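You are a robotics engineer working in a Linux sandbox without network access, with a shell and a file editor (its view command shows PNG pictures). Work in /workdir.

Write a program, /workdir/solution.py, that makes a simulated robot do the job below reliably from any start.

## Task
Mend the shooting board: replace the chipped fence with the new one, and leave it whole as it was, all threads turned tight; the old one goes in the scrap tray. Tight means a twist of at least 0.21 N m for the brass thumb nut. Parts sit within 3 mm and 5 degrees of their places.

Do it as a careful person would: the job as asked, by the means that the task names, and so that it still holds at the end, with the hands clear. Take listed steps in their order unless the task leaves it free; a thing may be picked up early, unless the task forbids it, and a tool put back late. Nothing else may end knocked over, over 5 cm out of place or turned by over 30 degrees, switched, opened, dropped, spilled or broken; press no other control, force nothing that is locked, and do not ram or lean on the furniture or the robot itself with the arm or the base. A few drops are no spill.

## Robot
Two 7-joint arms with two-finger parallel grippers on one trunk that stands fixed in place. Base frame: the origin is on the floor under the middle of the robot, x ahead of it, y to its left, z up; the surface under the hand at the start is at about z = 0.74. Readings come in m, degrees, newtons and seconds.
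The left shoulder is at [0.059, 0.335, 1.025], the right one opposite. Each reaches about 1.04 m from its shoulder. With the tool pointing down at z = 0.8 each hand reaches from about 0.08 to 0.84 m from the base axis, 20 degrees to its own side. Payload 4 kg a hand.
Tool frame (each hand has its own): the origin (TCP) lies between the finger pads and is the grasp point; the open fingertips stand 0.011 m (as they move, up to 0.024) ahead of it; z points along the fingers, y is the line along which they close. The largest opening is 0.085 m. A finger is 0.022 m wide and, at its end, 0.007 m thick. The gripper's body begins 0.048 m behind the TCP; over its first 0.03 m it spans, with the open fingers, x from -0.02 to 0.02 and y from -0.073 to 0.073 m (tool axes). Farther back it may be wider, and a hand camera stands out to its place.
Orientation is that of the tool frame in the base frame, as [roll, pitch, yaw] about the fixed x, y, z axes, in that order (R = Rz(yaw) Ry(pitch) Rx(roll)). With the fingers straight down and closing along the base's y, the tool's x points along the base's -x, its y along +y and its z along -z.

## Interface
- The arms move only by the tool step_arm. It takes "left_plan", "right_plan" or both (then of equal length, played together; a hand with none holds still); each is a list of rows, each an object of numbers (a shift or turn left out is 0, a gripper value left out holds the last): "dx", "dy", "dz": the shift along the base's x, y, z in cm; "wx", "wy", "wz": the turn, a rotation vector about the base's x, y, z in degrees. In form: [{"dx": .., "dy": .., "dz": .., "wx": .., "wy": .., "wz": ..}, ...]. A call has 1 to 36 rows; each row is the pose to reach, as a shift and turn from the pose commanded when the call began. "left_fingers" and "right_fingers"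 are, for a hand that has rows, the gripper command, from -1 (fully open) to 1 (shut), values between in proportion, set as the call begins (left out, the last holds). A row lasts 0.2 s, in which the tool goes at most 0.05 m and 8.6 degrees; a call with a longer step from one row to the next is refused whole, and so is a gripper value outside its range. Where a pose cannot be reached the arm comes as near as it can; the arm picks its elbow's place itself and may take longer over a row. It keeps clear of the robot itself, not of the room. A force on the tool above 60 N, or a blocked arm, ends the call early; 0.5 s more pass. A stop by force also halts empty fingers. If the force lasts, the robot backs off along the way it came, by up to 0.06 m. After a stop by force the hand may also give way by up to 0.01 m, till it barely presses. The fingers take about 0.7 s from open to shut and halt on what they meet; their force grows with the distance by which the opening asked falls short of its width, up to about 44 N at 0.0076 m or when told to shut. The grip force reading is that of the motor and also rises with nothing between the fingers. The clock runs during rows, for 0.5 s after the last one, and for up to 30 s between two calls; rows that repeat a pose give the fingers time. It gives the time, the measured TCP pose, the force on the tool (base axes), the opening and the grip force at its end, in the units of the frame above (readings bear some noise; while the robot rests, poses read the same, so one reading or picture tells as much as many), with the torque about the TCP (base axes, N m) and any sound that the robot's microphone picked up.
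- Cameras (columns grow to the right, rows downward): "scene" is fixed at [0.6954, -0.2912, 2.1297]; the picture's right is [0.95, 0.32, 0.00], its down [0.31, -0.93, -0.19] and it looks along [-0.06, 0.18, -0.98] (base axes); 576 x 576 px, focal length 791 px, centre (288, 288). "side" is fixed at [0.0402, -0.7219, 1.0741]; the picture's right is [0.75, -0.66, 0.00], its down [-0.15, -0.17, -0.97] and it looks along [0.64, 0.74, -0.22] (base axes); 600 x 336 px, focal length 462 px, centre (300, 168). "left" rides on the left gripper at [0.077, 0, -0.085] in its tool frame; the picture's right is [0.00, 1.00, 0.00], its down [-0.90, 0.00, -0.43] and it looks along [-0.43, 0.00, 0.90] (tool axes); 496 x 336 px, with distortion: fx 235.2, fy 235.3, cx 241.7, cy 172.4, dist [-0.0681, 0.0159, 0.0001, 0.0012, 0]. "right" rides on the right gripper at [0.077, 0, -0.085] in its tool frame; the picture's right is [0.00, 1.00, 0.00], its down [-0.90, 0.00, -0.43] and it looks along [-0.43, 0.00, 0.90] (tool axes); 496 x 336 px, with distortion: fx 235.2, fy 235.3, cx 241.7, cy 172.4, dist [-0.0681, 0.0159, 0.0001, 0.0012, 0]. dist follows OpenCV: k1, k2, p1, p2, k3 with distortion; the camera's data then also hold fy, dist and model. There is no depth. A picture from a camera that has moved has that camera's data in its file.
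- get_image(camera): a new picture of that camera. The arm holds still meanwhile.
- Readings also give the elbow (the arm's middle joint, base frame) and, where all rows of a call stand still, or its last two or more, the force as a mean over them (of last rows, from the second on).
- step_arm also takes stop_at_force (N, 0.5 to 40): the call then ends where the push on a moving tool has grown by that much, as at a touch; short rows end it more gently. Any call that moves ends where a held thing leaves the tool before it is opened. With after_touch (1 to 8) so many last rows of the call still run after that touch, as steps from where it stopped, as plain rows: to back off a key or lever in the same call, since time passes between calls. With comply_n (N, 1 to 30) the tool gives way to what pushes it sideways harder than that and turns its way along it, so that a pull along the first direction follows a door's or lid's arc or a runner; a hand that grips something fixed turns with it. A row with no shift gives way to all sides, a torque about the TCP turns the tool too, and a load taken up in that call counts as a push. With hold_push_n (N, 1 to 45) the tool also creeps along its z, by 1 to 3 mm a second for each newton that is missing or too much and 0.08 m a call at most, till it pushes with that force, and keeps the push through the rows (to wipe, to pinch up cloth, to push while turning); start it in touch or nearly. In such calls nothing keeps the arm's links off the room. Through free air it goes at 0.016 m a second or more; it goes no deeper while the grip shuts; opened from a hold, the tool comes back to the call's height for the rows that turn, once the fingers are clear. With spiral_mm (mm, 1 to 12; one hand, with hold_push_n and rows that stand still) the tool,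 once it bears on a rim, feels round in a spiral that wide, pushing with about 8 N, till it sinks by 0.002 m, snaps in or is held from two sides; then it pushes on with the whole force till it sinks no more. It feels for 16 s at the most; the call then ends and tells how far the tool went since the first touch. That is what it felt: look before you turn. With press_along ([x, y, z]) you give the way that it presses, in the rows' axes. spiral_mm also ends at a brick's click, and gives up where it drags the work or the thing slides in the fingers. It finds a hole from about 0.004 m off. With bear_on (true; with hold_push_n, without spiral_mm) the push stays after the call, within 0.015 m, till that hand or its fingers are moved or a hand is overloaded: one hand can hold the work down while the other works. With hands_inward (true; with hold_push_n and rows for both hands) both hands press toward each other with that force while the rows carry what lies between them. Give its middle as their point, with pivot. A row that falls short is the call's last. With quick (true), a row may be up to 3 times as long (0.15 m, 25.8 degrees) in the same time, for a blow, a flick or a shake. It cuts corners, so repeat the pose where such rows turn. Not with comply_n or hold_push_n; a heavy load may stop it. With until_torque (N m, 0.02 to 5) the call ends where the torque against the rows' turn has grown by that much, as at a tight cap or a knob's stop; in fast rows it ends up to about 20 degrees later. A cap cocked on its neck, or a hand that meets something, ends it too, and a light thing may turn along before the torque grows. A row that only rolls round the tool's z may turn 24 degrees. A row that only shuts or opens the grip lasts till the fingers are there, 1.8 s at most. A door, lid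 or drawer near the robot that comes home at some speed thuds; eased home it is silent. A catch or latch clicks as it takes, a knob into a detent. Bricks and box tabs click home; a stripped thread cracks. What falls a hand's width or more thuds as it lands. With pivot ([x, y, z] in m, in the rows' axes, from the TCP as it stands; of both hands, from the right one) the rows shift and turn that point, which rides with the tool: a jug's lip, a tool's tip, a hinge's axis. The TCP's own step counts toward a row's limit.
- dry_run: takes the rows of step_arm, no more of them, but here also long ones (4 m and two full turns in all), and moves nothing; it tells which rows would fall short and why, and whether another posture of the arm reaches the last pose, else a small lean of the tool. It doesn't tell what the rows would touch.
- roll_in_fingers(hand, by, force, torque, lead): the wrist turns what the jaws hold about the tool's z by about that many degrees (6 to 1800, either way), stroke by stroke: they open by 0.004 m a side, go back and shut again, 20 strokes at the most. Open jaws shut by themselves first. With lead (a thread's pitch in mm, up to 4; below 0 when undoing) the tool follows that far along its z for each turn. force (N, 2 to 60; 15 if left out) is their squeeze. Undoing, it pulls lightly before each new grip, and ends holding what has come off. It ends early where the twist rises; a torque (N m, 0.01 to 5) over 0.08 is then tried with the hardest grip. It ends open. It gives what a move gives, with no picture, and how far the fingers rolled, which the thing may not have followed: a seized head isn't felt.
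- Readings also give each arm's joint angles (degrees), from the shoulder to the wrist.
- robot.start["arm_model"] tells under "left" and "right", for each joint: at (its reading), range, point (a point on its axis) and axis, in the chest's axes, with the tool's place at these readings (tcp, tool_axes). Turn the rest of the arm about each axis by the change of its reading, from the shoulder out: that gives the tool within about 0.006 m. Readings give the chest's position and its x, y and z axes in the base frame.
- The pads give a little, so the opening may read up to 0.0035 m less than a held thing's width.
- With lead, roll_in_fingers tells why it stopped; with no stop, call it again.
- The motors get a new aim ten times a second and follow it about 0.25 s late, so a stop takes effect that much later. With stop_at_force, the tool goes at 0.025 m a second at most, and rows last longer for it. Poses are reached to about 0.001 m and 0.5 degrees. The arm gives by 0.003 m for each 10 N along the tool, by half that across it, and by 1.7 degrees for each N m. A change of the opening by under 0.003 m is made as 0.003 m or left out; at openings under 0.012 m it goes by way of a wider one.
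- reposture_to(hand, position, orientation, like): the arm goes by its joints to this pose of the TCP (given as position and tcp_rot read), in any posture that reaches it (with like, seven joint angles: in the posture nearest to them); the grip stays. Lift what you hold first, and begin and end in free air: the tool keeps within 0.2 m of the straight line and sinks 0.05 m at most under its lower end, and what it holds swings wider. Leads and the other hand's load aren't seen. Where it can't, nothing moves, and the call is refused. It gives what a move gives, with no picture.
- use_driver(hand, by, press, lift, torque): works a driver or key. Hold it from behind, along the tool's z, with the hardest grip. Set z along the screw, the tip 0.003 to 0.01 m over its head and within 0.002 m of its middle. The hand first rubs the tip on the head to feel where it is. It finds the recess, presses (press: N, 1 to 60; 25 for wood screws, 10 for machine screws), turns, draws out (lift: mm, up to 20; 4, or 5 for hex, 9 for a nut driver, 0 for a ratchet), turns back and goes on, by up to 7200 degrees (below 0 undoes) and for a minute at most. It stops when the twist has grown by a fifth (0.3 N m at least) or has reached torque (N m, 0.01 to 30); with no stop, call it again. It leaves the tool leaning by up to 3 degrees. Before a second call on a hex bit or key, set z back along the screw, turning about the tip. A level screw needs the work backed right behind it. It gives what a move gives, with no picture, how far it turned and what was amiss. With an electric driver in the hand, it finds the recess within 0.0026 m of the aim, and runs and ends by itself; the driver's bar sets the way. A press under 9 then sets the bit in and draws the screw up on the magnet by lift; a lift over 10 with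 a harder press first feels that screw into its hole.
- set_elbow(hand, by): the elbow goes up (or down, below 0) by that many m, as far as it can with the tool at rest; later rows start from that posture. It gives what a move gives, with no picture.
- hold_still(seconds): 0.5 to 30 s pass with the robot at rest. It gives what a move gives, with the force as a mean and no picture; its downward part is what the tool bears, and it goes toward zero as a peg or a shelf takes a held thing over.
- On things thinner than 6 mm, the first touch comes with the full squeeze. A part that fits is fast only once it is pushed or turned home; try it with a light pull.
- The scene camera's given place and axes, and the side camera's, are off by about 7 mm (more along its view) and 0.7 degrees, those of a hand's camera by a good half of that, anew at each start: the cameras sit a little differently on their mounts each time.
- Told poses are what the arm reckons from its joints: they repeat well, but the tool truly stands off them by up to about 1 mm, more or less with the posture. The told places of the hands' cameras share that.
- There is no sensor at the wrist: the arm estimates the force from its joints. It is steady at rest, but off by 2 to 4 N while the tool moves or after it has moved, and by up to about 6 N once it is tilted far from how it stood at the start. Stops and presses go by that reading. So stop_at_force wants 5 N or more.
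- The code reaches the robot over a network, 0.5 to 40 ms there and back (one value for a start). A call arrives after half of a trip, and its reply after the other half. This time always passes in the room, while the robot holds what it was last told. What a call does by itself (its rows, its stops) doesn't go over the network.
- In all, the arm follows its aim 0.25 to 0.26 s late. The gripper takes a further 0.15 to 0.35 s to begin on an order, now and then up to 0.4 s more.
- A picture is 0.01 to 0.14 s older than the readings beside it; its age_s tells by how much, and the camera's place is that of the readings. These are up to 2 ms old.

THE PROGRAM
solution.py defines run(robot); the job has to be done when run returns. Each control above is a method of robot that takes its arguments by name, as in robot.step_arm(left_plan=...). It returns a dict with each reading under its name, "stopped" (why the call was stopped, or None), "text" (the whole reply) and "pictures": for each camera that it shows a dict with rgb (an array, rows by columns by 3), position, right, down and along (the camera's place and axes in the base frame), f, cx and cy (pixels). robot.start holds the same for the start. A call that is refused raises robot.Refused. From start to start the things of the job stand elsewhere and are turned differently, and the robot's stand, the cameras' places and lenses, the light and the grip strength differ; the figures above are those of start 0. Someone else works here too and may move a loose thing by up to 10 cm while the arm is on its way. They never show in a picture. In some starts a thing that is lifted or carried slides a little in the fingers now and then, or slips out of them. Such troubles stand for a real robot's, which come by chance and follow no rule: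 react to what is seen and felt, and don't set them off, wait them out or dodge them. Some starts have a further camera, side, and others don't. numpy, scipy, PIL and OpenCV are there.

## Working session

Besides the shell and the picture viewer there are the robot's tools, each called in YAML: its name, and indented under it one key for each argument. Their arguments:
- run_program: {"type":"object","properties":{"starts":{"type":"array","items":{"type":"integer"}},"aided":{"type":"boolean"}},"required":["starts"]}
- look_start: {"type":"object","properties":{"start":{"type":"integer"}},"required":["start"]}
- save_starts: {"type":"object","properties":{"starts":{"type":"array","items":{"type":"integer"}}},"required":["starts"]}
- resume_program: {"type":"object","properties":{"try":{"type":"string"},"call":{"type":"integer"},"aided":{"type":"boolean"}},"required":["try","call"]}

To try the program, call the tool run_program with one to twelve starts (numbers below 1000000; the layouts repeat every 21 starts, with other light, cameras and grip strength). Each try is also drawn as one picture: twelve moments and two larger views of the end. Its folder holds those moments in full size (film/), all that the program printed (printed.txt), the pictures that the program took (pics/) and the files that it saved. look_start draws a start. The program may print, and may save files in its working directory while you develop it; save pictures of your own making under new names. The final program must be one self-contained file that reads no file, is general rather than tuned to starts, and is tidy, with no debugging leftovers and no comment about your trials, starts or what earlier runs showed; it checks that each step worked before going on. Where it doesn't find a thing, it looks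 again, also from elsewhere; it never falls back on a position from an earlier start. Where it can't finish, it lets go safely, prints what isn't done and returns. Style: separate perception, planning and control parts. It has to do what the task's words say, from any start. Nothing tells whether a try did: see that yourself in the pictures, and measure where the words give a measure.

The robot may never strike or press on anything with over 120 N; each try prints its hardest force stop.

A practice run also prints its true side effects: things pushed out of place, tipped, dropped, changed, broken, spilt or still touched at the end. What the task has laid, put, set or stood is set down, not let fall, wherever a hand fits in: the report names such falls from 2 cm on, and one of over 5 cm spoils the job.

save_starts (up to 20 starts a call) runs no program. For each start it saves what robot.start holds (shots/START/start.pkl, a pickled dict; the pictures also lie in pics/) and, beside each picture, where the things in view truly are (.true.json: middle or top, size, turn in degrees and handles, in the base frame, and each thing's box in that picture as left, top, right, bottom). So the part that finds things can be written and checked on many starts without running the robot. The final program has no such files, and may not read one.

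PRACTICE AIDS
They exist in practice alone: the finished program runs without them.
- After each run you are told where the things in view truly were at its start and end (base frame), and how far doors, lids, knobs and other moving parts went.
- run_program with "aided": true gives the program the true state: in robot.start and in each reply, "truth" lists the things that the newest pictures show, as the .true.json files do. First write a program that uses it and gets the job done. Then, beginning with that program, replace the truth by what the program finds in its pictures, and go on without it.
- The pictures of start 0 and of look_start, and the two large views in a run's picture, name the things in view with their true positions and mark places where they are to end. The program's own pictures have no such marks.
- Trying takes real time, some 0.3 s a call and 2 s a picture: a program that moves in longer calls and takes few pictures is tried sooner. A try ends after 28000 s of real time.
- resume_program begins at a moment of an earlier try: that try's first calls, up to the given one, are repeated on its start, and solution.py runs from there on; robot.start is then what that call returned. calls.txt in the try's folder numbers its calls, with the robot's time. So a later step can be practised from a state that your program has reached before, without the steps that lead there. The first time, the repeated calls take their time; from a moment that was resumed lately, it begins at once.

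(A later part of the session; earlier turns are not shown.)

View /workdir/runs/033_start84/film.png

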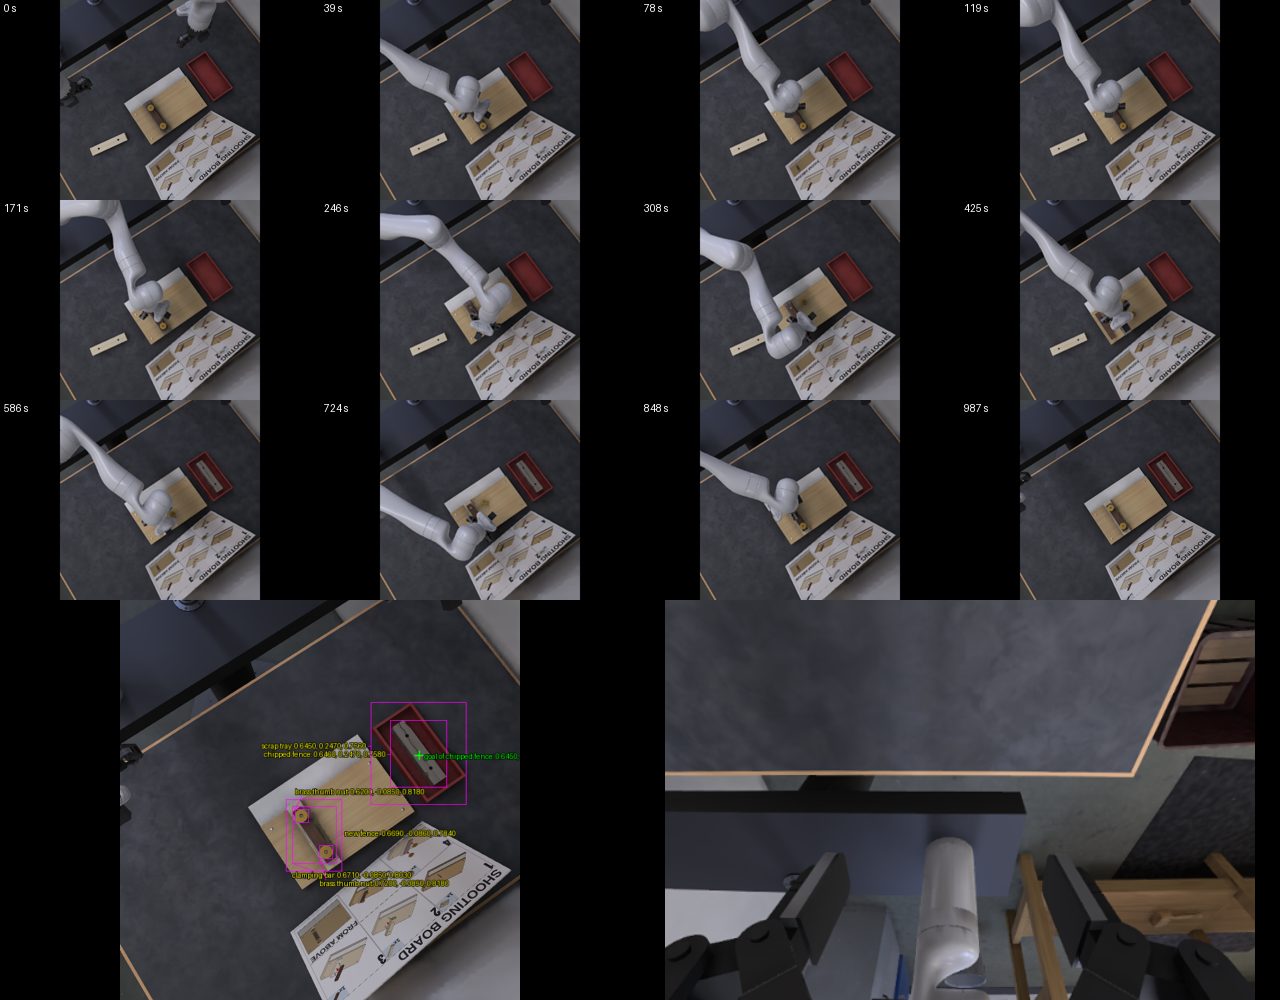

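```bash
cd /workdir; for s in 75 79; do echo "--- $s"; awk '/^==== screw on and tighten the far/{p=1} /^==== check/{p=0} p' runs/033_start$s/log.txt | grep -E "tighten|====" | sed -E 's/ q\[[^]]*\]//' | cut -c1-230; done
```

```text
--- 75
==== screw on and tighten the far nut at call 323 t=568 real=565
 348 598s r swing_to<tighten<fit_nut n7 p[769.4,-189.1,846.2] h77 e[-0.1,-0.1,0.6,0.0,-0.3,-0.1] F[-0.2,1.4,1.1] Tz-0.22 o40.4/0  
 350 602s r turn<tighten<fit_nut n17 p[767.8,-181.4,845.1] h-53 e[-0.5,-0.2,-0.0,0.1,0.2,-0.2] F[-1.0,1.0,0.7] Tz-0.19 o30.0/40  
 351 604s r set_fingers<release<tighten n1 p[767.8,-181.4,845.2] h-53 e[-0.5,-0.2,0.1,0.1,0.2,-0.2] F[-0.2,1.4,0.6] Tz-0.18 o40.8/0  
 352 607s r swing_to<tighten<fit_nut n7 p[768.5,-189.1,844.6] h77 e[-0.8,-0.2,-0.5,0.1,-0.1,0.1] F[1.3,1.4,-0.3] Tz-0.05 o40.8/0  
 354 612s r turn<tighten<fit_nut n17 p[767.8,-181.7,844.6] h-53 e[-0.1,0.1,-0.1,0.0,0.0,0.0] F[0.6,1.4,-0.4] Tz-0.44 o29.6/40  
 355 613s r set_fingers<release<tighten n1 p[767.8,-181.8,844.6] h-53 e[-0.1,-0.0,-0.1,0.0,0.0,0.0] F[0.1,0.9,-0.4] Tz-0.41 o40.8/0  
 356 616s r swing_to<tighten<fit_nut n7 p[768.4,-188.8,844.5] h77 e[-0.9,0.1,-0.2,0.1,-0.1,0.1] F[1.5,1.1,-0.2] Tz-0.06 o40.8/0  
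 358 621s r turn<tighten<fit_nut n17 p[767.3,-180.5,844.6] h-53 e[0.0,0.5,0.4,-0.1,0.0,-0.2] F[0.5,2.0,0.2] Tz-0.26 o29.2/40  
 359 622s r set_fingers<release<tighten n1 p[767.3,-180.7,844.6] h-53 e[0.0,0.3,0.4,-0.2,-0.0,-0.2] F[0.4,0.4,-0.3] Tz-0.26 o40.4/0  
 360 625s r swing_to<tighten<fit_nut n7 p[768.7,-188.9,844.3] h77 e[-0.6,-0.1,0.1,-0.1,-0.4,0.0] F[0.7,1.0,-0.6] Tz-0.17 o40.4/0  
 362 630s r turn<tighten<fit_nut n17 p[767.7,-181.1,844.0] h-53 e[-0.1,-0.1,0.2,0.1,0.2,-0.1] F[1.3,2.0,0.4] Tz-0.17 o30.0/40  
 363 632s r set_fingers<release<tighten n1 p[767.7,-181.2,844.0] h-53 e[-0.1,-0.2,0.2,0.1,0.2,-0.1] F[0.4,1.7,0.5] Tz-0.2 o40.8/0  
 364 635s r swing_to<tighten<fit_nut n7 p[768.5,-188.7,843.4] h77 e[-0.8,0.1,-0.4,-0.1,-0.3,-0.1] F[0.8,0.5,-1.0] Tz-0.24 o40.8/0  
 366 640s r turn<tighten<fit_nut n17 p[767.8,-181.4,843.2] h-53 e[-0.2,-0.1,-0.1,-0.1,0.1,-0.1] F[1.8,1.1,0.7] Tz-0.18 o29.6/40  
 367 641s r set_fingers<release<tighten n1 p[767.7,-181.4,843.2] h-53 e[-0.3,-0.1,-0.1,-0.1,0.1,-0.1] F[1.2,0.5,0.8] Tz-0.19 o40.8/0  
 368 644s r swing_to<tighten<fit_nut n7 p[768.6,-188.6,842.8] h77 e[-0.6,0.2,-0.5,0.3,-0.2,-0.2] F[0.3,0.6,0.2] Tz-0.11 o40.8/0  
 370 649s r turn<tighten<fit_nut n17 p[767.8,-181.0,842.5] h-53 e[0.1,0.4,-0.4,-0.2,-0.0,-0.0] F[3.9,2.3,0.7] Tz-0.31 o29.2/40  
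 371 650s r set_fingers<release<tighten n1 p[767.8,-181.1,842.6] h-53 e[0.1,0.3,-0.3,-0.2,-0.0,-0.0] F[0.9,1.0,0.1] Tz-0.38 o40.4/0  
 372 653s r swing_to<tighten<fit_nut n7 p[768.7,-188.5,842.7] h77 e[-0.6,0.2,-0.2,-0.2,0.0,-0.0] F[0.8,1.0,-0.5] Tz-0.17 o40.4/0  
 374 658s r turn<tighten<fit_nut n17 p[768.0,-181.7,842.6] h-53 e[0.1,-0.2,0.2,0.1,0.1,-0.0] F[1.5,1.8,0.4] Tz-0.29 o30.0/40  
 375 659s r set_fingers<release<tighten n1 p[767.4,-181.4,842.5] h-53 e[-0.5,0.1,0.1,0.1,0.1,-0.1] F[1.0,0.8,0.7] Tz-0.22 o40.8/0  
 376 662s r swing_to<tighten<fit_nut n7 p[768.8,-189.2,841.5] h77 e[-0.5,-0.4,-0.9,0.2,-0.2,0.3] F[0.2,1.7,-0.5] Tz-0.3 o40.8/0  
 378 667s r turn<tighten<fit_nut n17 p[767.9,-181.5,841.7] h-53 e[0.0,0.1,-0.2,-0.1,-0.1,-0.2] F[1.3,1.4,0.1] Tz-0.26 o29.6/40  
 379 668s r set_fingers<release<tighten n1 p[767.1,-182.2,841.8] h-53 e[-0.8,-0.6,-0.1,-0.1,-0.1,-0.2] F[1.9,1.3,-0.1] Tz-0.31 o40.8/0  
 380 672s r swing_to<tighten<fit_nut n7 p[768.3,-189.0,841.1] h77 e[-1.0,-0.2,-0.8,-0.0,-0.1,-0.1] F[1.1,1.0,-0.3] Tz-0.1 o40.8/0  
 382 677s r turn<tighten<fit_nut n17 p[767.8,-181.0,841.3] h-53 e[0.2,0.1,-0.2,-0.3,0.0,-0.1] F[1.9,1.4,0.7] Tz-0.14 o29.2/39  
 383 678s r set_fingers<release<tighten n1 p[767.0,-181.7,841.4] h-53 e[-0.6,-0.6,-0.1,-0.3,0.0,-0.1] F[0.4,0.6,-0.4] Tz-0.16 o40.4/0  
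 384 681s r swing_to<tighten<fit_nut n7 p[768.3,-188.8,841.3] h77 e[-1.1,-0.0,-0.2,0.2,-0.2,0.1] F[0.8,1.3,-0.1] Tz-0.07 o40.4/0  
 386 686s r turn<tighten<fit_nut n17 p[768.1,-181.2,841.3] h-54 e[0.2,0.3,0.3,0.0,-0.0,-0.3] F[0.8,1.4,3.1] Tz-0.38 o30.0/40  
 387 687s r set_fingers<release<tighten n1 p[767.4,-181.2,841.2] h-54 e[-0.5,0.3,0.2,0.0,-0.0,-0.3] F[0.5,0.6,-0.5] Tz-0.28 o40.8/0  
 388 691s r swing_to<tighten<fit_nut n7 p[770.2,-189.0,841.7] h77 e[0.7,-0.3,0.7,0.1,-0.0,0.0] F[1.5,0.8,0.0] Tz-0.18 o40.8/0  
 390 697s r turn<tighten<fit_nut n17 p[767.4,-180.6,841.3] h-54 e[0.1,-0.0,0.7,0.1,-0.1,-0.4] F[4.1,1.2,1.5] Tz-0.16 o29.6/40  
 391 698s r set_fingers<release<tighten n1 p[767.3,-181.1,840.2] h-53 e[-0.0,-0.5,-0.4,0.0,0.1,-0.0] F[1.2,1.5,-0.8] Tz-0.31 o40.8/0  
 392 702s r swing_to<tighten<fit_nut n7 p[769.0,-189.6,840.7] h77 e[-0.5,-0.9,0.1,-0.1,-0.3,-0.1] F[1.4,0.0,-0.6] Tz-0.2 o40.8/0  
 394 707s r turn<tighten<fit_nut n17 p[767.7,-180.8,840.4] h-53 e[-0.0,-0.0,0.3,0.0,0.1,-0.2] F[0.5,0.0,0.5] Tz-0.33 o29.2/39  
 395 708s r set_fingers<release<tighten n1 p[767.7,-180.9,840.4] h-53 e[-0.0,-0.1,0.3,0.1,0.2,-0.2] F[0.4,0.2,-0.7] Tz-0.42 o40.4/0  
 396 711s r swing_to<tighten<fit_nut n7 p[769.4,-189.3,839.6] h77 e[-0.1,-0.6,-0.5,0.1,-0.2,-0.2] F[0.8,0.3,0.8] Tz0.04 o40.4/0  
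 398 716s r turn<tighten<fit_nut n17 p[767.9,-181.4,839.4] h-53 e[0.0,-0.2,-0.3,0.1,0.1,-0.2] F[0.6,1.8,-0.2] Tz-0.11 o30.0/40  
 399 717s r set_fingers<release<tighten n1 p[767.9,-181.5,839.4] h-53 e[0.0,-0.3,-0.3,0.0,0.1,-0.2] F[0.1,0.7,-0.3] Tz-0.21 o40.8/0  
 400 720s r swing_to<tighten<fit_nut n7 p[768.8,-188.8,839.5] h77 e[-0.7,-0.0,-0.2,0.4,-0.1,0.0] F[-0.6,0.8,0.2] Tz-0.21 o40.8/0  
 402 726s r turn<tighten<fit_nut n17 p[767.2,-180.8,839.2] h-53 e[-0.3,-0.3,-0.0,0.2,0.1,0.0] F[2.8,2.8,0.3] Tz-0.3 o29.6/40  
 403 727s r set_fingers<release<tighten n1 p[767.2,-180.9,839.3] h-53 e[-0.3,-0.4,0.1,0.2,0.1,0.0] F[2.0,1.2,-0.3] Tz-0.31 o40.8/0  
 404 730s r swing_to<tighten<fit_nut n7 p[769.8,-189.4,839.1] h77 e[0.5,-0.6,-0.1,0.1,-0.1,-0.0] F[0.4,0.9,-0.8] Tz-0.23 o40.8/0  
 406 735s r turn<tighten<fit_nut n15 p[766.8,-181.9,838.8] h-37 e[0.1,0.4,-0.0,0.1,0.1,-0.1] F[-0.2,2.9,0.8] Tz-0.18 o29.2/40  
 407 736s r turn<tighten<fit_nut n1 p[767.0,-181.6,838.8] h-41 e[-0.0,0.1,-0.0,0.1,0.1,0.0] F[1.5,2.1,0.1] Tz-0.17 o29.2/40  
 408 736s r turn<tighten<fit_nut n1 p[767.3,-181.4,838.8] h-45 e[0.1,-0.0,-0.0,0.1,0.1,-0.1] F[1.0,1.6,-0.6] Tz-0.27 o29.2/40  
 409 737s r turn<tighten<fit_nut n1 p[767.3,-181.4,838.7] h-49 e[-0.2,-0.2,-0.1,0.3,0.1,-0.1] F[0.8,1.6,1.0] Tz-0.18 o29.2/40  
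 410 738s r turn<tighten<fit_nut n1 p[767.5,-181.2,838.7] h-53 e[-0.0,-0.0,-0.1,0.1,-0.1,-0.2] F[0.8,1.4,0.1] Tz-0.29 o29.2/40  
 411 739s r set_fingers<release<tighten n1 p[767.4,-181.6,838.5] h-53 e[-0.1,-0.4,-0.3,0.1,-0.1,-0.2] F[0.3,1.3,-0.5] Tz-0.28 o40.4/0  
 412 742s r swing_to<tighten<fit_nut n7 p[769.2,-189.6,838.5] h77 e[-0.2,-0.9,-0.3,0.1,-0.1,-0.0] F[0.3,0.3,0.1] Tz-0.13 o40.4/0  
 414 747s r turn<tighten<fit_nut n15 p[766.5,-181.5,838.0] h-37 e[-0.0,0.1,-0.4,-0.1,-0.1,0.0] F[1.5,1.3,-0.4] Tz-0.32 o30.0/39  
 415 748s r turn<tighten<fit_nut n1 p[766.8,-181.3,838.0] h-41 e[0.1,-0.1,-0.4,-0.1,-0.1,0.0] F[2.2,1.3,0.0] Tz-0.22 o30.0/40  
 416 748s r turn<tighten<fit_nut n1 p[767.0,-181.1,838.0] h-45 e[-0.0,-0.0,-0.4,-0.1,-0.1,-0.1] F[2.6,2.0,-0.6] Tz-0.08 o30.0/40  
 417 749s r turn<tighten<fit_nut n1 p[767.1,-180.7,838.4] h-49 e[-0.2,0.2,0.0,-0.0,0.0,0.0] F[0.2,1.0,-0.6] Tz-0.15 o30.0/40  
 418 750s r turn<tighten<fit_nut n1 p[767.4,-180.5,838.4] h-53 e[0.0,-0.0,0.1,0.0,0.0,-0.1] F[1.0,0.4,0.0] Tz-0.08 o30.0/40  
 419 751s r set_fingers<release<tighten n1 p[767.3,-180.5,838.3] h-53 e[-0.1,-0.0,-0.0,0.0,0.0,-0.1] F[0.3,0.1,-0.4] Tz-0.13 o40.8/0  
 420 754s r swing_to<tighten<fit_nut n7 p[769.3,-189.0,837.7] h77 e[-0.1,-0.3,-0.6,-0.2,0.0,-0.1] F[0.9,0.8,0.0] Tz-0.19 o40.8/0  
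 422 757s r turn<tighten<fit_nut n15 p[768.4,-187.9,838.8] h59 e[0.3,0.3,0.5,-0.1,-0.0,0.1] F[1.0,1.5,0.8] Tz-0.11 o29.6/40  stopped in row 4 (right hand): the torque grew by the amount asked; the commanded pose is now the measure
 423 758s r turn<tighten<fit_nut n1 p[768.2,-187.8,838.8] h55 e[0.0,-0.0,0.5,-0.1,-0.0,0.3] F[0.7,0.8,1.3] Tz0.18 o29.6/39  
 424 758s r turn<tighten<fit_nut n1 p[768.0,-187.6,838.7] h51 e[0.0,0.0,0.4,-0.2,-0.1,0.7] F[1.7,0.1,0.0] Tz0.07 o29.6/40  
 425 759s r turn<tighten<fit_nut n1 p[767.7,-187.7,838.9] h47 e[-0.1,-0.3,0.6,-0.1,-0.1,0.7] F[2.6,0.9,0.1] Tz0.12 o29.6/40  
 426 760s r turn<tighten<fit_nut n1 p[767.5,-187.5,838.9] h44 e[0.0,0.0,0.6,-0.1,-0.1,1.0] F[1.3,0.9,-0.5] Tz0.22 o29.6/40  
 427 760s r turn<tighten<fit_nut n1 p[767.4,-187.2,838.8] h39 e[0.1,0.1,0.5,-0.2,-0.2,0.8] F[1.8,0.9,-1.2] Tz0.26 o30.0/40  
 428 761s r turn<tighten<fit_nut n1 p[766.8,-187.0,838.7] h35 e[-0.4,-0.0,0.4,-0.2,-0.2,0.8] F[2.8,1.5,-0.2] Tz0.08 o30.0/40  
 429 762s r turn<tighten<fit_nut n1 p[766.7,-186.7,838.7] h31 e[0.1,0.0,0.4,-0.1,-0.2,0.5] F[3.1,1.4,-0.7] Tz-0.17 o30.0/40  
 430 763s r turn<tighten<fit_nut n1 p[766.4,-186.5,838.6] h27 e[-0.2,-0.1,0.3,-0.0,-0.1,0.7] F[1.0,-0.1,0.4] Tz-0.02 o29.6/40  
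 431 763s r turn<tighten<fit_nut n1 p[766.2,-186.4,838.4] h23 e[-0.1,-0.2,0.1,0.0,-0.1,0.4] F[1.6,1.6,0.6] Tz-0.11 o29.2/40  
 432 764s r turn<tighten<fit_nut n1 p[765.7,-186.2,838.4] h20 e[-0.4,-0.1,0.1,0.0,-0.1,1.0] F[1.3,0.4,0.1] Tz0.18 o28.8/40  
 433 765s r set_fingers<release<tighten n1 p[765.7,-186.2,838.4] h19 e[-0.4,-0.1,0.1,0.0,-0.1,0.0] F[1.4,0.3,0.4] Tz-0.15 o40.4/0  
==== screw on and tighten the near nut at call 434 t=766 real=832
 472 805s r swing_to<tighten<fit_nut n10 p[671.3,-184.8,842.8] h134 e[-0.5,0.1,-0.9,-0.1,-0.2,0.0] F[1.8,0.4,-0.2] Tz0.0 o40.0/0  
 474 813s r turn<tighten<fit_nut n30 p[670.5,-184.6,842.1] h253 e[-2.2,1.1,-0.7,0.2,0.3,-0.2] F[-4.0,-1.7,1.1] Tz-0.12 o29.6/40  
 475 814s r set_fingers<release<tighten n1 p[670.4,-184.6,842.1] h253 e[-2.3,1.1,-0.7,0.2,0.2,-0.3] F[0.7,0.3,-0.6] Tz-0.13 o40.4/0  
 476 819s r swing_to<tighten<fit_nut n13 p[671.2,-185.6,842.0] h134 e[0.2,-0.6,-0.8,-0.1,-0.3,0.1] F[1.6,0.7,0.2] Tz-0.25 o40.4/0  
 478 827s r turn<tighten<fit_nut n30 p[670.1,-185.3,840.8] h254 e[-0.9,0.5,-1.2,0.2,-0.1,-0.0] F[0.8,2.2,0.1] Tz-0.14 o29.6/40  
 479 829s r set_fingers<release<tighten n1 p[671.0,-185.7,841.6] h254 e[-0.0,0.1,-0.4,0.2,-0.1,-0.0] F[0.8,1.4,0.8] Tz-0.29 o40.4/0  
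 480 834s r swing_to<tighten<fit_nut n13 p[669.7,-184.4,840.6] h134 e[-0.9,0.6,-1.4,0.1,-0.4,0.1] F[1.4,1.0,-0.1] Tz-0.23 o40.4/0  
 482 841s r turn<tighten<fit_nut n30 p[670.2,-185.9,840.4] h254 e[-0.4,-0.1,-0.8,0.1,-0.1,0.1] F[1.0,0.2,0.4] Tz-0.1 o29.6/40  
 483 842s r set_fingers<release<tighten n1 p[670.2,-185.8,840.6] h254 e[-0.4,-0.0,-0.6,0.1,-0.1,0.1] F[0.8,0.2,0.0] Tz-0.27 o40.4/0  
 484 847s r swing_to<tighten<fit_nut n12 p[670.1,-184.4,840.2] h134 e[-0.4,0.7,-1.0,-0.1,0.0,0.1] F[0.7,1.1,-0.1] Tz-0.31 o40.4/0  
 486 855s r turn<tighten<fit_nut n30 p[670.0,-185.7,839.8] h253 e[-0.2,0.0,-0.5,0.1,-0.1,-0.1] F[1.2,0.4,-0.9] Tz-0.22 o29.6/40  
 487 856s r set_fingers<release<tighten n1 p[670.0,-185.7,839.9] h253 e[-0.2,0.0,-0.4,0.1,-0.1,-0.1] F[0.5,1.0,-0.9] Tz-0.2 o40.4/0  
 488 860s r swing_to<tighten<fit_nut n12 p[670.4,-185.0,839.9] h134 e[-0.0,0.1,-0.4,0.1,-0.0,0.1] F[0.9,0.9,-0.7] Tz-0.18 o40.4/0  
 490 868s r turn<tighten<fit_nut n30 p[670.2,-184.8,839.1] h254 e[-0.0,0.4,-0.4,-0.0,-0.1,-0.0] F[0.4,0.2,-0.4] Tz-0.17 o29.6/40  
 491 869s r set_fingers<release<tighten n1 p[670.2,-184.8,839.2] h254 e[-0.0,0.4,-0.3,-0.0,-0.1,-0.0] F[0.1,0.5,0.3] Tz-0.05 o40.4/0  
 492 874s r swing_to<tighten<fit_nut n13 p[670.0,-185.0,839.0] h134 e[-0.4,0.0,-0.5,-0.0,-0.4,-0.1] F[1.0,1.0,-0.5] Tz-0.11 o40.4/0  
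 494 882s r turn<tighten<fit_nut n30 p[670.3,-184.9,838.2] h254 e[0.0,0.4,-0.5,0.1,-0.0,-0.1] F[1.0,0.0,-0.8] Tz-0.12 o29.6/40  
 495 883s r set_fingers<release<tighten n1 p[670.3,-184.8,838.3] h254 e[0.0,0.5,-0.4,0.1,-0.0,-0.1] F[0.1,0.5,-0.4] Tz-0.13 o40.4/0  
 496 888s r swing_to<tighten<fit_nut n13 p[669.9,-184.9,838.2] h134 e[-0.4,-0.0,-0.5,-0.1,-0.3,0.2] F[0.6,1.6,-0.5] Tz-0.14 o40.4/0  
 498 895s r turn<tighten<fit_nut n30 p[670.4,-185.0,837.2] h253 e[0.3,0.1,-0.6,-0.1,0.0,-0.3] F[3.2,-1.3,-0.2] Tz-0.1 o29.6/40  
 499 896s r set_fingers<release<tighten n1 p[669.7,-184.2,837.5] h253 e[-0.4,0.9,-0.3,-0.1,0.0,-0.3] F[0.7,0.4,-0.1] Tz-0.13 o40.4/0  
 500 901s r swing_to<tighten<fit_nut n13 p[670.2,-184.6,837.3] h134 e[-0.2,0.2,-0.5,0.1,-0.4,0.2] F[0.4,0.4,1.2] Tz-0.16 o40.4/0  
 502 908s r turn<tighten<fit_nut n28 p[670.4,-185.3,836.5] h269 e[0.0,-0.2,-0.5,-0.1,0.1,-0.3] F[3.1,-1.5,-0.5] Tz-0.23 o29.6/40  
 503 909s r turn<tighten<fit_nut n1 p[670.4,-185.2,836.5] h266 e[0.0,0.1,-0.5,-0.2,0.0,-0.1] F[2.9,-0.8,-0.1] Tz-0.01 o29.6/40  
 504 910s r turn<tighten<fit_nut n1 p[670.4,-185.3,836.5] h262 e[0.0,-0.1,-0.5,0.0,0.1,-0.1] F[3.5,-1.2,0.3] Tz-0.16 o29.6/40  
 505 910s r turn<tighten<fit_nut n1 p[670.4,-185.3,836.5] h258 e[0.0,-0.0,-0.5,0.0,0.1,-0.1] F[1.4,-0.5,-0.3] Tz-0.25 o29.6/40  
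 506 911s r turn<tighten<fit_nut n1 p[670.4,-185.3,836.5] h253 e[0.0,-0.0,-0.5,0.0,0.1,-0.3] F[0.6,0.6,0.5] Tz-0.14 o29.6/40  
 507 912s r set_fingers<release<tighten n1 p[669.8,-184.6,836.0] h253 e[-0.6,0.7,-1.0,0.0,0.1,-0.3] F[1.2,1.3,0.8] Tz-0.1 o40.4/0  
 508 917s r swing_to<tighten<fit_nut n12 p[669.9,-184.5,836.2] h134 e[-0.5,0.4,-0.8,0.1,-0.4,-0.0] F[1.1,0.5,0.9] Tz0.0 o40.4/0  
 510 924s r turn<tighten<fit_nut n28 p[670.2,-184.8,835.5] h-65 e[-0.6,0.5,-1.0,-0.0,-0.0,0.1] F[-0.1,0.6,-0.1] Tz-0.49 o28.8/40  stopped in row 27 (right hand): the torque grew by the amount asked; the commanded pose is now the m
 511 925s r turn<tighten<fit_nut n1 p[670.0,-184.6,835.4] h-67 e[-0.2,0.2,-1.1,-0.1,-0.1,1.7] F[2.9,-0.3,-0.3] Tz0.37 o29.2/39  
 512 925s r turn<tighten<fit_nut n1 p[670.0,-184.3,835.4] h-71 e[-0.0,0.3,-1.1,-0.1,-0.3,1.9] F[3.8,-0.9,-0.5] Tz0.41 o29.2/40  
 513 926s r turn<tighten<fit_nut n1 p[670.0,-183.8,835.3] h-75 e[-0.0,0.5,-1.2,0.0,-0.1,2.1] F[3.1,-1.3,0.9] Tz0.35 o29.2/40  
 514 927s r set_fingers<release<tighten n1 p[670.0,-183.8,835.3] h-76 e[-0.0,0.5,-1.2,0.1,-0.1,1.1] F[1.0,0.4,0.2] Tz-0.2 o40.0/0  
--- 79
==== screw on and tighten the far nut at call 326 t=561 real=554
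 358 596s r swing_to<tighten<fit_nut n7 p[768.6,-191.4,844.9] h82 e[-0.0,-0.2,-0.7,0.3,-0.1,-0.0] F[1.1,3.5,0.7] Tz-0.04 o40.8/0  
 360 601s r turn<tighten<fit_nut n18 p[766.8,-181.4,844.7] h-59 e[0.3,2.2,-0.4,0.3,-0.1,-0.1] F[-0.7,4.2,0.9] Tz-0.24 o29.7/37  
 361 603s r set_fingers<release<tighten n1 p[766.9,-181.5,844.8] h-59 e[0.4,2.1,-0.3,0.4,-0.2,-0.4] F[-1.4,0.8,1.1] Tz-0.23 o40.5/0  
 362 606s r swing_to<tighten<fit_nut n8 p[768.4,-190.2,844.3] h82 e[-0.6,0.4,-0.8,-0.0,0.0,-0.1] F[2.5,2.8,-0.7] Tz-0.12 o40.5/0  
 364 611s r turn<tighten<fit_nut n18 p[767.5,-182.4,845.0] h-59 e[0.0,1.0,0.4,0.0,-0.2,-0.2] F[0.9,4.0,0.1] Tz-0.18 o29.1/37  
 365 612s r set_fingers<release<tighten n1 p[766.7,-183.5,844.2] h-59 e[-0.8,-0.1,-0.4,0.0,-0.2,-0.3] F[0.3,-0.1,-1.1] Tz-0.12 o40.5/0  
 366 615s r swing_to<tighten<fit_nut n8 p[769.1,-190.7,844.6] h82 e[0.0,-0.4,0.0,0.4,-0.1,0.2] F[1.2,2.4,0.0] Tz-0.06 o40.5/0  
 368 622s r turn<tighten<fit_nut n18 p[767.5,-182.7,843.2] h-58 e[0.1,-0.0,-0.9,0.1,-0.0,-0.0] F[0.3,1.6,-2.6] Tz-0.26 o30.0/36  
 369 624s r set_fingers<release<tighten n1 p[767.3,-182.8,843.2] h-58 e[-0.1,-0.1,-0.9,0.1,-0.0,-0.0] F[0.6,1.7,-0.4] Tz-0.23 o40.8/0  
 370 628s r swing_to<tighten<fit_nut n7 p[769.7,-191.2,845.2] h82 e[0.6,-0.9,1.1,0.2,-0.2,-0.1] F[0.4,1.3,-1.6] Tz-0.19 o40.8/0  
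 372 634s r turn<tighten<fit_nut n18 p[767.1,-182.4,845.0] h-58 e[-0.1,-0.3,1.4,-0.1,-0.1,-0.1] F[-0.3,0.3,1.3] Tz-0.11 o29.7/37  
 373 636s r set_fingers<release<tighten n1 p[768.0,-183.1,843.7] h-58 e[0.8,-1.0,0.1,-0.1,-0.1,-0.1] F[1.0,0.6,0.7] Tz-0.1 o40.8/0  
 374 639s r swing_to<tighten<fit_nut n7 p[768.8,-190.6,843.0] h82 e[-0.3,-0.2,-0.6,0.2,0.1,0.1] F[2.5,0.1,-1.3] Tz0.02 o40.8/0  
 376 644s r turn<tighten<fit_nut n18 p[767.3,-182.7,842.8] h-58 e[-0.0,-0.2,-0.3,0.1,-0.2,-0.1] F[-1.1,1.5,1.3] Tz-0.19 o29.1/37  
 377 645s r set_fingers<release<tighten n1 p[767.3,-182.8,842.9] h-58 e[-0.0,-0.3,-0.2,0.1,-0.2,-0.1] F[-0.2,-0.1,1.2] Tz-0.21 o40.5/0  
 378 648s r swing_to<tighten<fit_nut n7 p[769.1,-190.1,842.5] h82 e[0.1,0.4,-0.6,0.0,0.1,-0.0] F[1.4,-0.8,-0.4] Tz-0.1 o40.5/0  
 380 654s r turn<tighten<fit_nut n18 p[767.1,-182.2,842.8] h-58 e[0.1,0.0,0.2,0.3,0.1,-0.1] F[-2.0,1.7,-0.6] Tz-0.19 o30.0/37  
 381 655s r set_fingers<release<tighten n1 p[767.2,-183.0,842.8] h-59 e[0.2,-0.8,0.2,-0.0,-0.4,-0.2] F[1.5,2.2,0.4] Tz-0.24 o40.8/0  
 382 658s r swing_to<tighten<fit_nut n7 p[769.3,-190.7,842.9] h82 e[0.2,-0.2,0.3,0.0,0.1,0.2] F[3.2,2.5,-2.0] Tz0.01 o40.8/0  
 384 663s r turn<tighten<fit_nut n18 p[767.5,-182.9,842.0] h-59 e[0.2,-0.2,-0.1,0.1,-0.2,-0.3] F[0.8,0.1,-0.1] Tz-0.13 o29.7/36  
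 385 664s r set_fingers<release<tighten n1 p[767.6,-182.9,842.1] h-59 e[0.3,-0.2,-0.0,0.1,-0.2,-0.3] F[0.8,-0.3,-0.4] Tz-0.16 o40.8/0  
 386 668s r swing_to<tighten<fit_nut n7 p[769.1,-190.8,842.3] h81 e[0.0,-0.3,0.2,0.4,-0.2,-0.2] F[0.6,0.6,-1.3] Tz-0.21 o40.8/0  
 388 673s r turn<tighten<fit_nut n18 p[767.5,-183.0,841.4] h-59 e[-0.1,-0.1,-0.3,0.2,0.0,-0.2] F[-2.8,1.4,-0.7] Tz-0.14 o29.1/37  
 389 674s r set_fingers<release<tighten n1 p[768.2,-183.5,841.4] h-59 e[0.6,-0.6,-0.3,0.2,0.0,-0.2] F[1.6,1.4,0.2] Tz-0.18 o40.5/0  
 390 677s r swing_to<tighten<fit_nut n7 p[768.8,-190.9,841.1] h82 e[-0.2,-0.3,-0.6,0.3,-0.0,-0.1] F[2.3,0.6,-1.5] Tz-0.09 o40.5/0  
 392 683s r turn<tighten<fit_nut n18 p[767.1,-182.5,840.8] h-58 e[-0.4,-0.0,-0.4,0.2,0.0,-0.1] F[-1.7,2.1,-0.1] Tz-0.2 o30.0/36  
 393 684s r set_fingers<release<tighten n1 p[768.2,-183.2,841.0] h-58 e[0.7,-0.7,-0.2,0.2,0.0,-0.1] F[0.3,1.3,0.3] Tz-0.2 o40.8/0  
 394 687s r swing_to<tighten<fit_nut n8 p[769.2,-190.8,840.4] h81 e[0.3,-0.3,-0.8,0.1,-0.1,-0.2] F[3.1,0.9,-0.1] Tz0.0 o40.8/0  
 396 692s r turn<tighten<fit_nut n18 p[767.4,-182.8,840.6] h-58 e[0.3,-0.2,-0.1,0.2,0.1,-0.2] F[-1.3,1.4,-0.7] Tz-0.17 o29.7/37  
 397 694s r set_fingers<release<tighten n1 p[767.5,-183.2,840.7] h-59 e[0.4,-0.6,0.0,0.2,0.1,-0.3] F[1.6,0.4,-1.0] Tz-0.25 o40.8/0  
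 398 697s r swing_to<tighten<fit_nut n7 p[769.3,-191.5,840.5] h82 e[0.3,-0.9,-0.2,0.2,0.1,0.1] F[0.1,2.2,-2.2] Tz-0.12 o40.8/0  
 400 702s r turn<tighten<fit_nut n18 p[766.8,-181.8,840.1] h-59 e[0.0,0.5,-0.1,0.2,-0.1,-0.3] F[-1.9,0.5,-1.6] Tz-0.15 o28.8/37  
 401 704s r set_fingers<release<tighten n1 p[767.6,-182.8,839.8] h-59 e[0.8,-0.5,-0.4,0.2,-0.1,-0.4] F[1.3,0.3,-1.1] Tz-0.13 o40.5/0  
 402 707s r swing_to<tighten<fit_nut n8 p[769.5,-192.0,840.6] h82 e[0.5,-1.5,0.4,0.3,0.1,-0.0] F[1.7,0.0,-1.4] Tz-0.01 o40.5/0  
 404 712s r turn<tighten<fit_nut n18 p[767.5,-182.8,839.2] h-59 e[0.1,-0.3,-0.5,0.3,0.1,-0.2] F[-0.1,0.1,-0.6] Tz-0.23 o29.7/37  
 405 713s r set_fingers<release<tighten n1 p[767.5,-182.9,839.2] h-59 e[0.1,-0.4,-0.5,0.1,-0.2,-0.2] F[0.2,0.2,-0.6] Tz-0.24 o40.8/0  
 406 716s r swing_to<tighten<fit_nut n7 p[769.4,-191.4,839.3] h82 e[0.4,-0.8,-0.4,0.2,-0.2,0.1] F[1.4,0.0,-1.6] Tz-0.15 o40.8/0  
 408 722s r turn<tighten<fit_nut n18 p[767.1,-182.4,838.6] h-59 e[-0.2,-0.1,-0.6,0.4,-0.0,-0.4] F[-2.0,0.3,0.4] Tz-0.18 o30.0/37  
 409 723s r set_fingers<release<tighten n1 p[767.8,-182.9,838.6] h-59 e[0.5,-0.6,-0.6,0.1,-0.1,-0.3] F[0.4,1.7,-1.1] Tz-0.23 o40.8/0  
 410 726s r swing_to<tighten<fit_nut n8 p[768.8,-191.1,839.2] h82 e[-0.2,-0.5,-0.0,0.3,-0.2,0.1] F[1.3,0.1,-0.9] Tz-0.18 o40.8/0  
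 412 731s r turn<tighten<fit_nut n16 p[766.3,-183.5,838.5] h-43 e[0.2,-0.3,-0.3,0.1,0.0,-0.3] F[-3.1,2.3,0.2] Tz-0.19 o28.8/37  
 413 732s r turn<tighten<fit_nut n1 p[766.5,-183.3,838.5] h-46 e[-0.0,-0.0,-0.3,0.3,-0.0,0.2] F[-2.1,2.2,-1.1] Tz-0.23 o28.8/37  
 414 732s r turn<tighten<fit_nut n1 p[766.8,-183.1,838.5] h-50 e[0.1,-0.0,-0.3,0.3,-0.0,0.2] F[-2.0,1.9,-2.0] Tz-0.26 o29.1/37  
 415 733s r turn<tighten<fit_nut n1 p[766.9,-182.8,838.4] h-54 e[-0.2,0.1,-0.4,0.3,-0.0,0.0] F[-1.8,1.9,-1.6] Tz-0.25 o29.1/37  
 416 734s r turn<tighten<fit_nut n1 p[767.2,-182.6,838.3] h-58 e[0.0,0.0,-0.4,0.1,-0.0,-0.1] F[1.6,-0.1,-0.3] Tz-0.14 o28.8/37  
 417 735s r set_fingers<release<tighten n1 p[767.2,-182.6,838.4] h-58 e[0.0,0.0,-0.3,0.1,-0.1,-0.1] F[1.0,-0.7,-0.4] Tz-0.18 o40.5/0  
 418 738s r swing_to<tighten<fit_nut n7 p[768.8,-190.9,838.5] h82 e[-0.2,-0.2,-0.2,-0.1,-0.1,0.0] F[2.2,2.2,-1.0] Tz-0.12 o40.5/0  
 420 743s r turn<tighten<fit_nut n16 p[766.0,-183.3,838.4] h-42 e[-0.3,0.2,0.1,0.0,0.0,-0.0] F[-1.0,0.8,-0.8] Tz-0.16 o29.7/37  
 421 744s r turn<tighten<fit_nut n1 p[766.2,-183.1,838.4] h-46 e[-0.0,-0.0,0.1,0.1,0.1,-0.0] F[-0.1,0.9,0.2] Tz-0.22 o29.7/37  
 422 745s r turn<tighten<fit_nut n1 p[766.5,-182.9,838.3] h-50 e[0.1,-0.0,0.0,0.1,0.1,0.1] F[1.2,1.0,0.4] Tz-0.2 o29.7/37  
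 423 746s r turn<tighten<fit_nut n1 p[767.0,-182.6,838.4] h-54 e[0.2,0.1,0.1,0.2,0.1,0.1] F[-0.3,-0.5,-1.1] Tz-0.05 o29.7/36  
 424 746s r turn<tighten<fit_nut n1 p[767.3,-182.5,838.4] h-58 e[0.0,-0.1,0.1,0.2,0.1,0.5] F[-1.9,0.3,-1.2] Tz0.19 o29.7/37  
 425 747s r set_fingers<release<tighten n1 p[767.3,-182.5,838.5] h-58 e[0.0,-0.1,0.2,0.2,0.1,-0.0] F[1.0,-1.7,-2.8] Tz-0.25 o40.8/0  
==== screw on and tighten the near nut at call 426 t=749 real=801
 463 788s r swing_to<tighten<fit_nut n10 p[668.7,-187.1,844.0] h133 e[-0.9,0.3,0.3,0.2,-0.1,0.0] F[-0.4,1.8,-0.6] Tz-0.05 o39.9/0  
 465 795s r turn<tighten<fit_nut n30 p[669.9,-184.6,842.8] h253 e[1.1,2.5,-0.1,0.2,-0.2,-0.3] F[3.0,5.3,-0.5] Tz-0.13 o29.7/37  
 466 797s r set_fingers<release<tighten n1 p[669.9,-184.7,842.9] h253 e[1.1,2.4,0.0,0.1,-0.2,-0.4] F[0.5,0.4,-0.1] Tz-0.15 o40.5/0  
 467 801s r swing_to<tighten<fit_nut n13 p[669.2,-186.7,842.7] h133 e[-0.3,-0.3,-0.2,0.2,0.1,-0.1] F[0.5,0.0,-1.7] Tz-0.16 o40.5/0  
 469 809s r turn<tighten<fit_nut n30 p[669.6,-185.7,842.0] h253 e[0.4,0.7,-0.0,0.0,-0.2,-0.1] F[1.4,3.4,-1.6] Tz-0.16 o29.7/37  
 470 811s r set_fingers<release<tighten n1 p[669.1,-186.6,842.3] h253 e[-0.1,-0.2,0.3,0.0,-0.2,-0.1] F[-1.5,0.3,-1.4] Tz-0.16 o40.5/0  
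 471 815s r swing_to<tighten<fit_nut n13 p[669.3,-186.0,842.1] h133 e[-0.2,0.2,0.1,0.2,0.1,-0.1] F[0.8,3.2,-1.0] Tz-0.16 o40.5/0  
 473 823s r turn<tighten<fit_nut n30 p[669.7,-185.7,841.3] h253 e[0.3,0.6,0.1,0.1,-0.2,-0.2] F[3.6,2.0,-0.9] Tz-0.11 o29.7/37  
 474 824s r set_fingers<release<tighten n1 p[669.1,-186.7,841.7] h253 e[-0.3,-0.4,0.5,0.1,-0.2,-0.3] F[0.2,1.7,0.4] Tz-0.15 o40.5/0  
 475 829s r swing_to<tighten<fit_nut n13 p[669.6,-186.4,841.7] h133 e[0.1,-0.5,0.5,-0.1,-0.1,-0.1] F[0.6,0.9,-1.0] Tz-0.22 o40.5/0  
 477 836s r turn<tighten<fit_nut n30 p[669.7,-185.5,840.6] h253 e[-0.1,-0.3,0.2,0.1,-0.1,-0.3] F[-0.8,0.6,0.0] Tz-0.11 o29.7/37  
 478 838s r set_fingers<release<tighten n1 p[669.7,-185.4,840.7] h253 e[-0.1,-0.2,0.3,0.1,-0.1,-0.3] F[0.0,0.9,-1.0] Tz-0.14 o40.5/0  
 479 842s r swing_to<tighten<fit_nut n12 p[669.5,-185.9,840.8] h133 e[-0.0,0.1,0.4,-0.2,-0.1,-0.2] F[1.3,1.3,-0.9] Tz-0.07 o40.5/0  
 481 850s r turn<tighten<fit_nut n30 p[669.4,-186.0,840.1] h253 e[-0.0,0.1,0.6,0.0,-0.2,-0.0] F[1.2,2.8,-2.0] Tz-0.18 o29.7/37  
 482 851s r set_fingers<release<tighten n1 p[669.0,-186.9,840.1] h253 e[-0.4,-0.8,0.6,0.0,-0.2,-0.0] F[1.7,1.1,-1.1] Tz-0.16 o40.5/0  
 483 856s r swing_to<tighten<fit_nut n13 p[670.0,-186.2,839.8] h133 e[0.5,-0.2,0.3,0.1,-0.0,-0.1] F[0.5,2.0,-0.9] Tz-0.18 o40.5/0  
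 485 863s r turn<tighten<fit_nut n30 p[669.7,-185.4,839.1] h253 e[0.1,0.2,0.4,-0.1,-0.3,-0.2] F[0.8,1.0,-1.0] Tz-0.22 o29.7/37  
 486 864s r set_fingers<release<tighten n1 p[669.7,-185.4,839.2] h253 e[0.1,0.2,0.5,-0.1,-0.3,-0.2] F[0.4,1.3,-1.2] Tz-0.2 o41.1/0  
 487 869s r swing_to<tighten<fit_nut n13 p[669.4,-186.2,839.1] h134 e[-0.1,-0.3,0.4,-0.1,0.1,0.1] F[-1.4,2.0,-0.3] Tz-0.14 o41.1/0  
 489 877s r turn<tighten<fit_nut n30 p[669.3,-185.6,838.2] h253 e[-0.4,0.1,0.3,-0.1,-0.3,-0.4] F[-0.1,2.1,-0.1] Tz-0.15 o29.7/37  
 490 878s r set_fingers<release<tighten n1 p[669.4,-185.5,838.3] h254 e[-0.3,0.2,0.4,-0.1,-0.3,0.1] F[-0.9,2.3,-1.3] Tz-0.16 o41.1/0  
 491 882s r swing_to<tighten<fit_nut n12 p[669.3,-186.6,838.8] h133 e[-0.1,-0.6,0.9,0.2,-0.1,-0.1] F[0.2,0.7,-1.1] Tz-0.17 o41.1/0  
 493 890s r turn<tighten<fit_nut n28 p[669.6,-186.2,837.9] h269 e[0.3,0.1,0.8,0.0,0.0,-0.1] F[1.5,0.6,0.0] Tz-0.25 o29.1/37  
 494 891s r turn<tighten<fit_nut n1 p[669.6,-186.2,837.9] h265 e[0.0,0.0,0.8,-0.0,-0.0,-0.1] F[-0.5,-0.6,-0.9] Tz-0.13 o29.1/37  
 495 892s r turn<tighten<fit_nut n1 p[669.6,-186.2,837.9] h261 e[0.0,0.0,0.8,-0.0,-0.0,-0.1] F[0.7,1.1,-0.5] Tz-0.2 o29.1/37  
 496 892s r turn<tighten<fit_nut n1 p[669.6,-186.2,837.8] h258 e[0.0,0.0,0.7,-0.0,-0.0,-0.0] F[2.3,-0.6,-0.4] Tz-0.14 o29.1/37  
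 497 893s r turn<tighten<fit_nut n1 p[669.5,-186.2,837.8] h253 e[-0.1,0.0,0.8,0.1,-0.0,-0.2] F[1.5,0.9,-0.5] Tz-0.15 o29.1/36  
 498 894s r set_fingers<release<tighten n1 p[669.6,-186.2,837.9] h253 e[0.0,0.0,0.9,0.1,-0.0,-0.2] F[1.4,1.1,-0.6] Tz-0.15 o40.5/0  
 499 899s r swing_to<tighten<fit_nut n13 p[669.7,-186.5,837.4] h134 e[0.3,-0.6,0.4,-0.1,-0.1,0.1] F[1.1,2.5,-1.5] Tz-0.13 o40.5/0  
 501 906s r turn<tighten<fit_nut n28 p[669.4,-185.7,836.4] h-64 e[0.1,-0.1,-0.1,0.2,-0.1,0.2] F[-0.1,2.8,-0.8] Tz-0.35 o28.8/36  stopped in row 26 (right hand): the torque grew by the amount asked; the commanded pose is now the me
 502 906s r turn<tighten<fit_nut n1 p[669.3,-185.5,836.3] h-66 e[-0.1,0.2,-0.2,0.1,-0.3,1.9] F[0.4,2.2,0.7] Tz0.33 o29.1/37  
 503 907s r turn<tighten<fit_nut n1 p[669.3,-185.3,836.3] h-70 e[-0.0,0.2,-0.2,0.2,-0.3,1.9] F[0.3,-0.4,-1.1] Tz0.36 o29.1/36  
 504 908s r turn<tighten<fit_nut n1 p[669.3,-185.2,836.1] h-74 e[-0.0,0.1,-0.4,0.1,-0.2,1.7] F[1.3,2.2,-2.0] Tz0.29 o29.7/36  
 505 908s r turn<tighten<fit_nut n1 p[669.2,-185.0,836.1] h-79 e[-0.1,0.2,-0.4,0.0,-0.2,1.5] F[0.8,1.4,-2.1] Tz0.27 o29.7/37  
 506 910s r turn<tighten<fit_nut n1 p[669.3,-185.1,836.1] h-83 e[0.0,-0.1,-0.4,-0.0,0.0,1.1] F[2.4,1.4,-1.1] Tz0.1 o30.0/37  
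 507 911s r turn<tighten<fit_nut n1 p[669.3,-184.2,836.0] h-87 e[-0.1,0.9,-0.5,0.1,-0.1,1.5] F[4.6,2.9,-1.0] Tz0.12 o30.0/36  
 508 911s r turn<tighten<fit_nut n1 p[669.4,-183.4,835.9] h269 e[-0.0,0.8,-0.6,0.2,-0.0,1.3] F[1.5,1.6,-1.3] Tz-0.05 o29.7/37  
 509 912s r turn<tighten<fit_nut n1 p[669.5,-184.1,836.2] h265 e[-0.1,-0.7,-0.3,-0.1,-0.3,0.8] F[0.5,-2.3,0.7] Tz-0.2 o29.1/37  
 510 913s r turn<tighten<fit_nut n1 p[669.7,-183.7,835.9] h261 e[0.1,0.4,-0.6,-0.0,-0.3,1.4] F[0.6,0.7,-0.7] Tz0.12 o28.8/36  
 511 914s r turn<tighten<fit_nut n1 p[670.0,-183.0,836.2] h258 e[0.1,0.7,-0.3,0.1,-0.2,2.0] F[3.4,1.0,-0.5] Tz0.29 o29.1/36  
 512 915s r set_fingers<release<tighten n1 p[669.5,-183.3,836.5] h257 e[-0.4,0.4,-0.0,0.1,-0.2,1.0] F[1.0,3.0,-2.0] Tz-0.16 o39.9/0  
```

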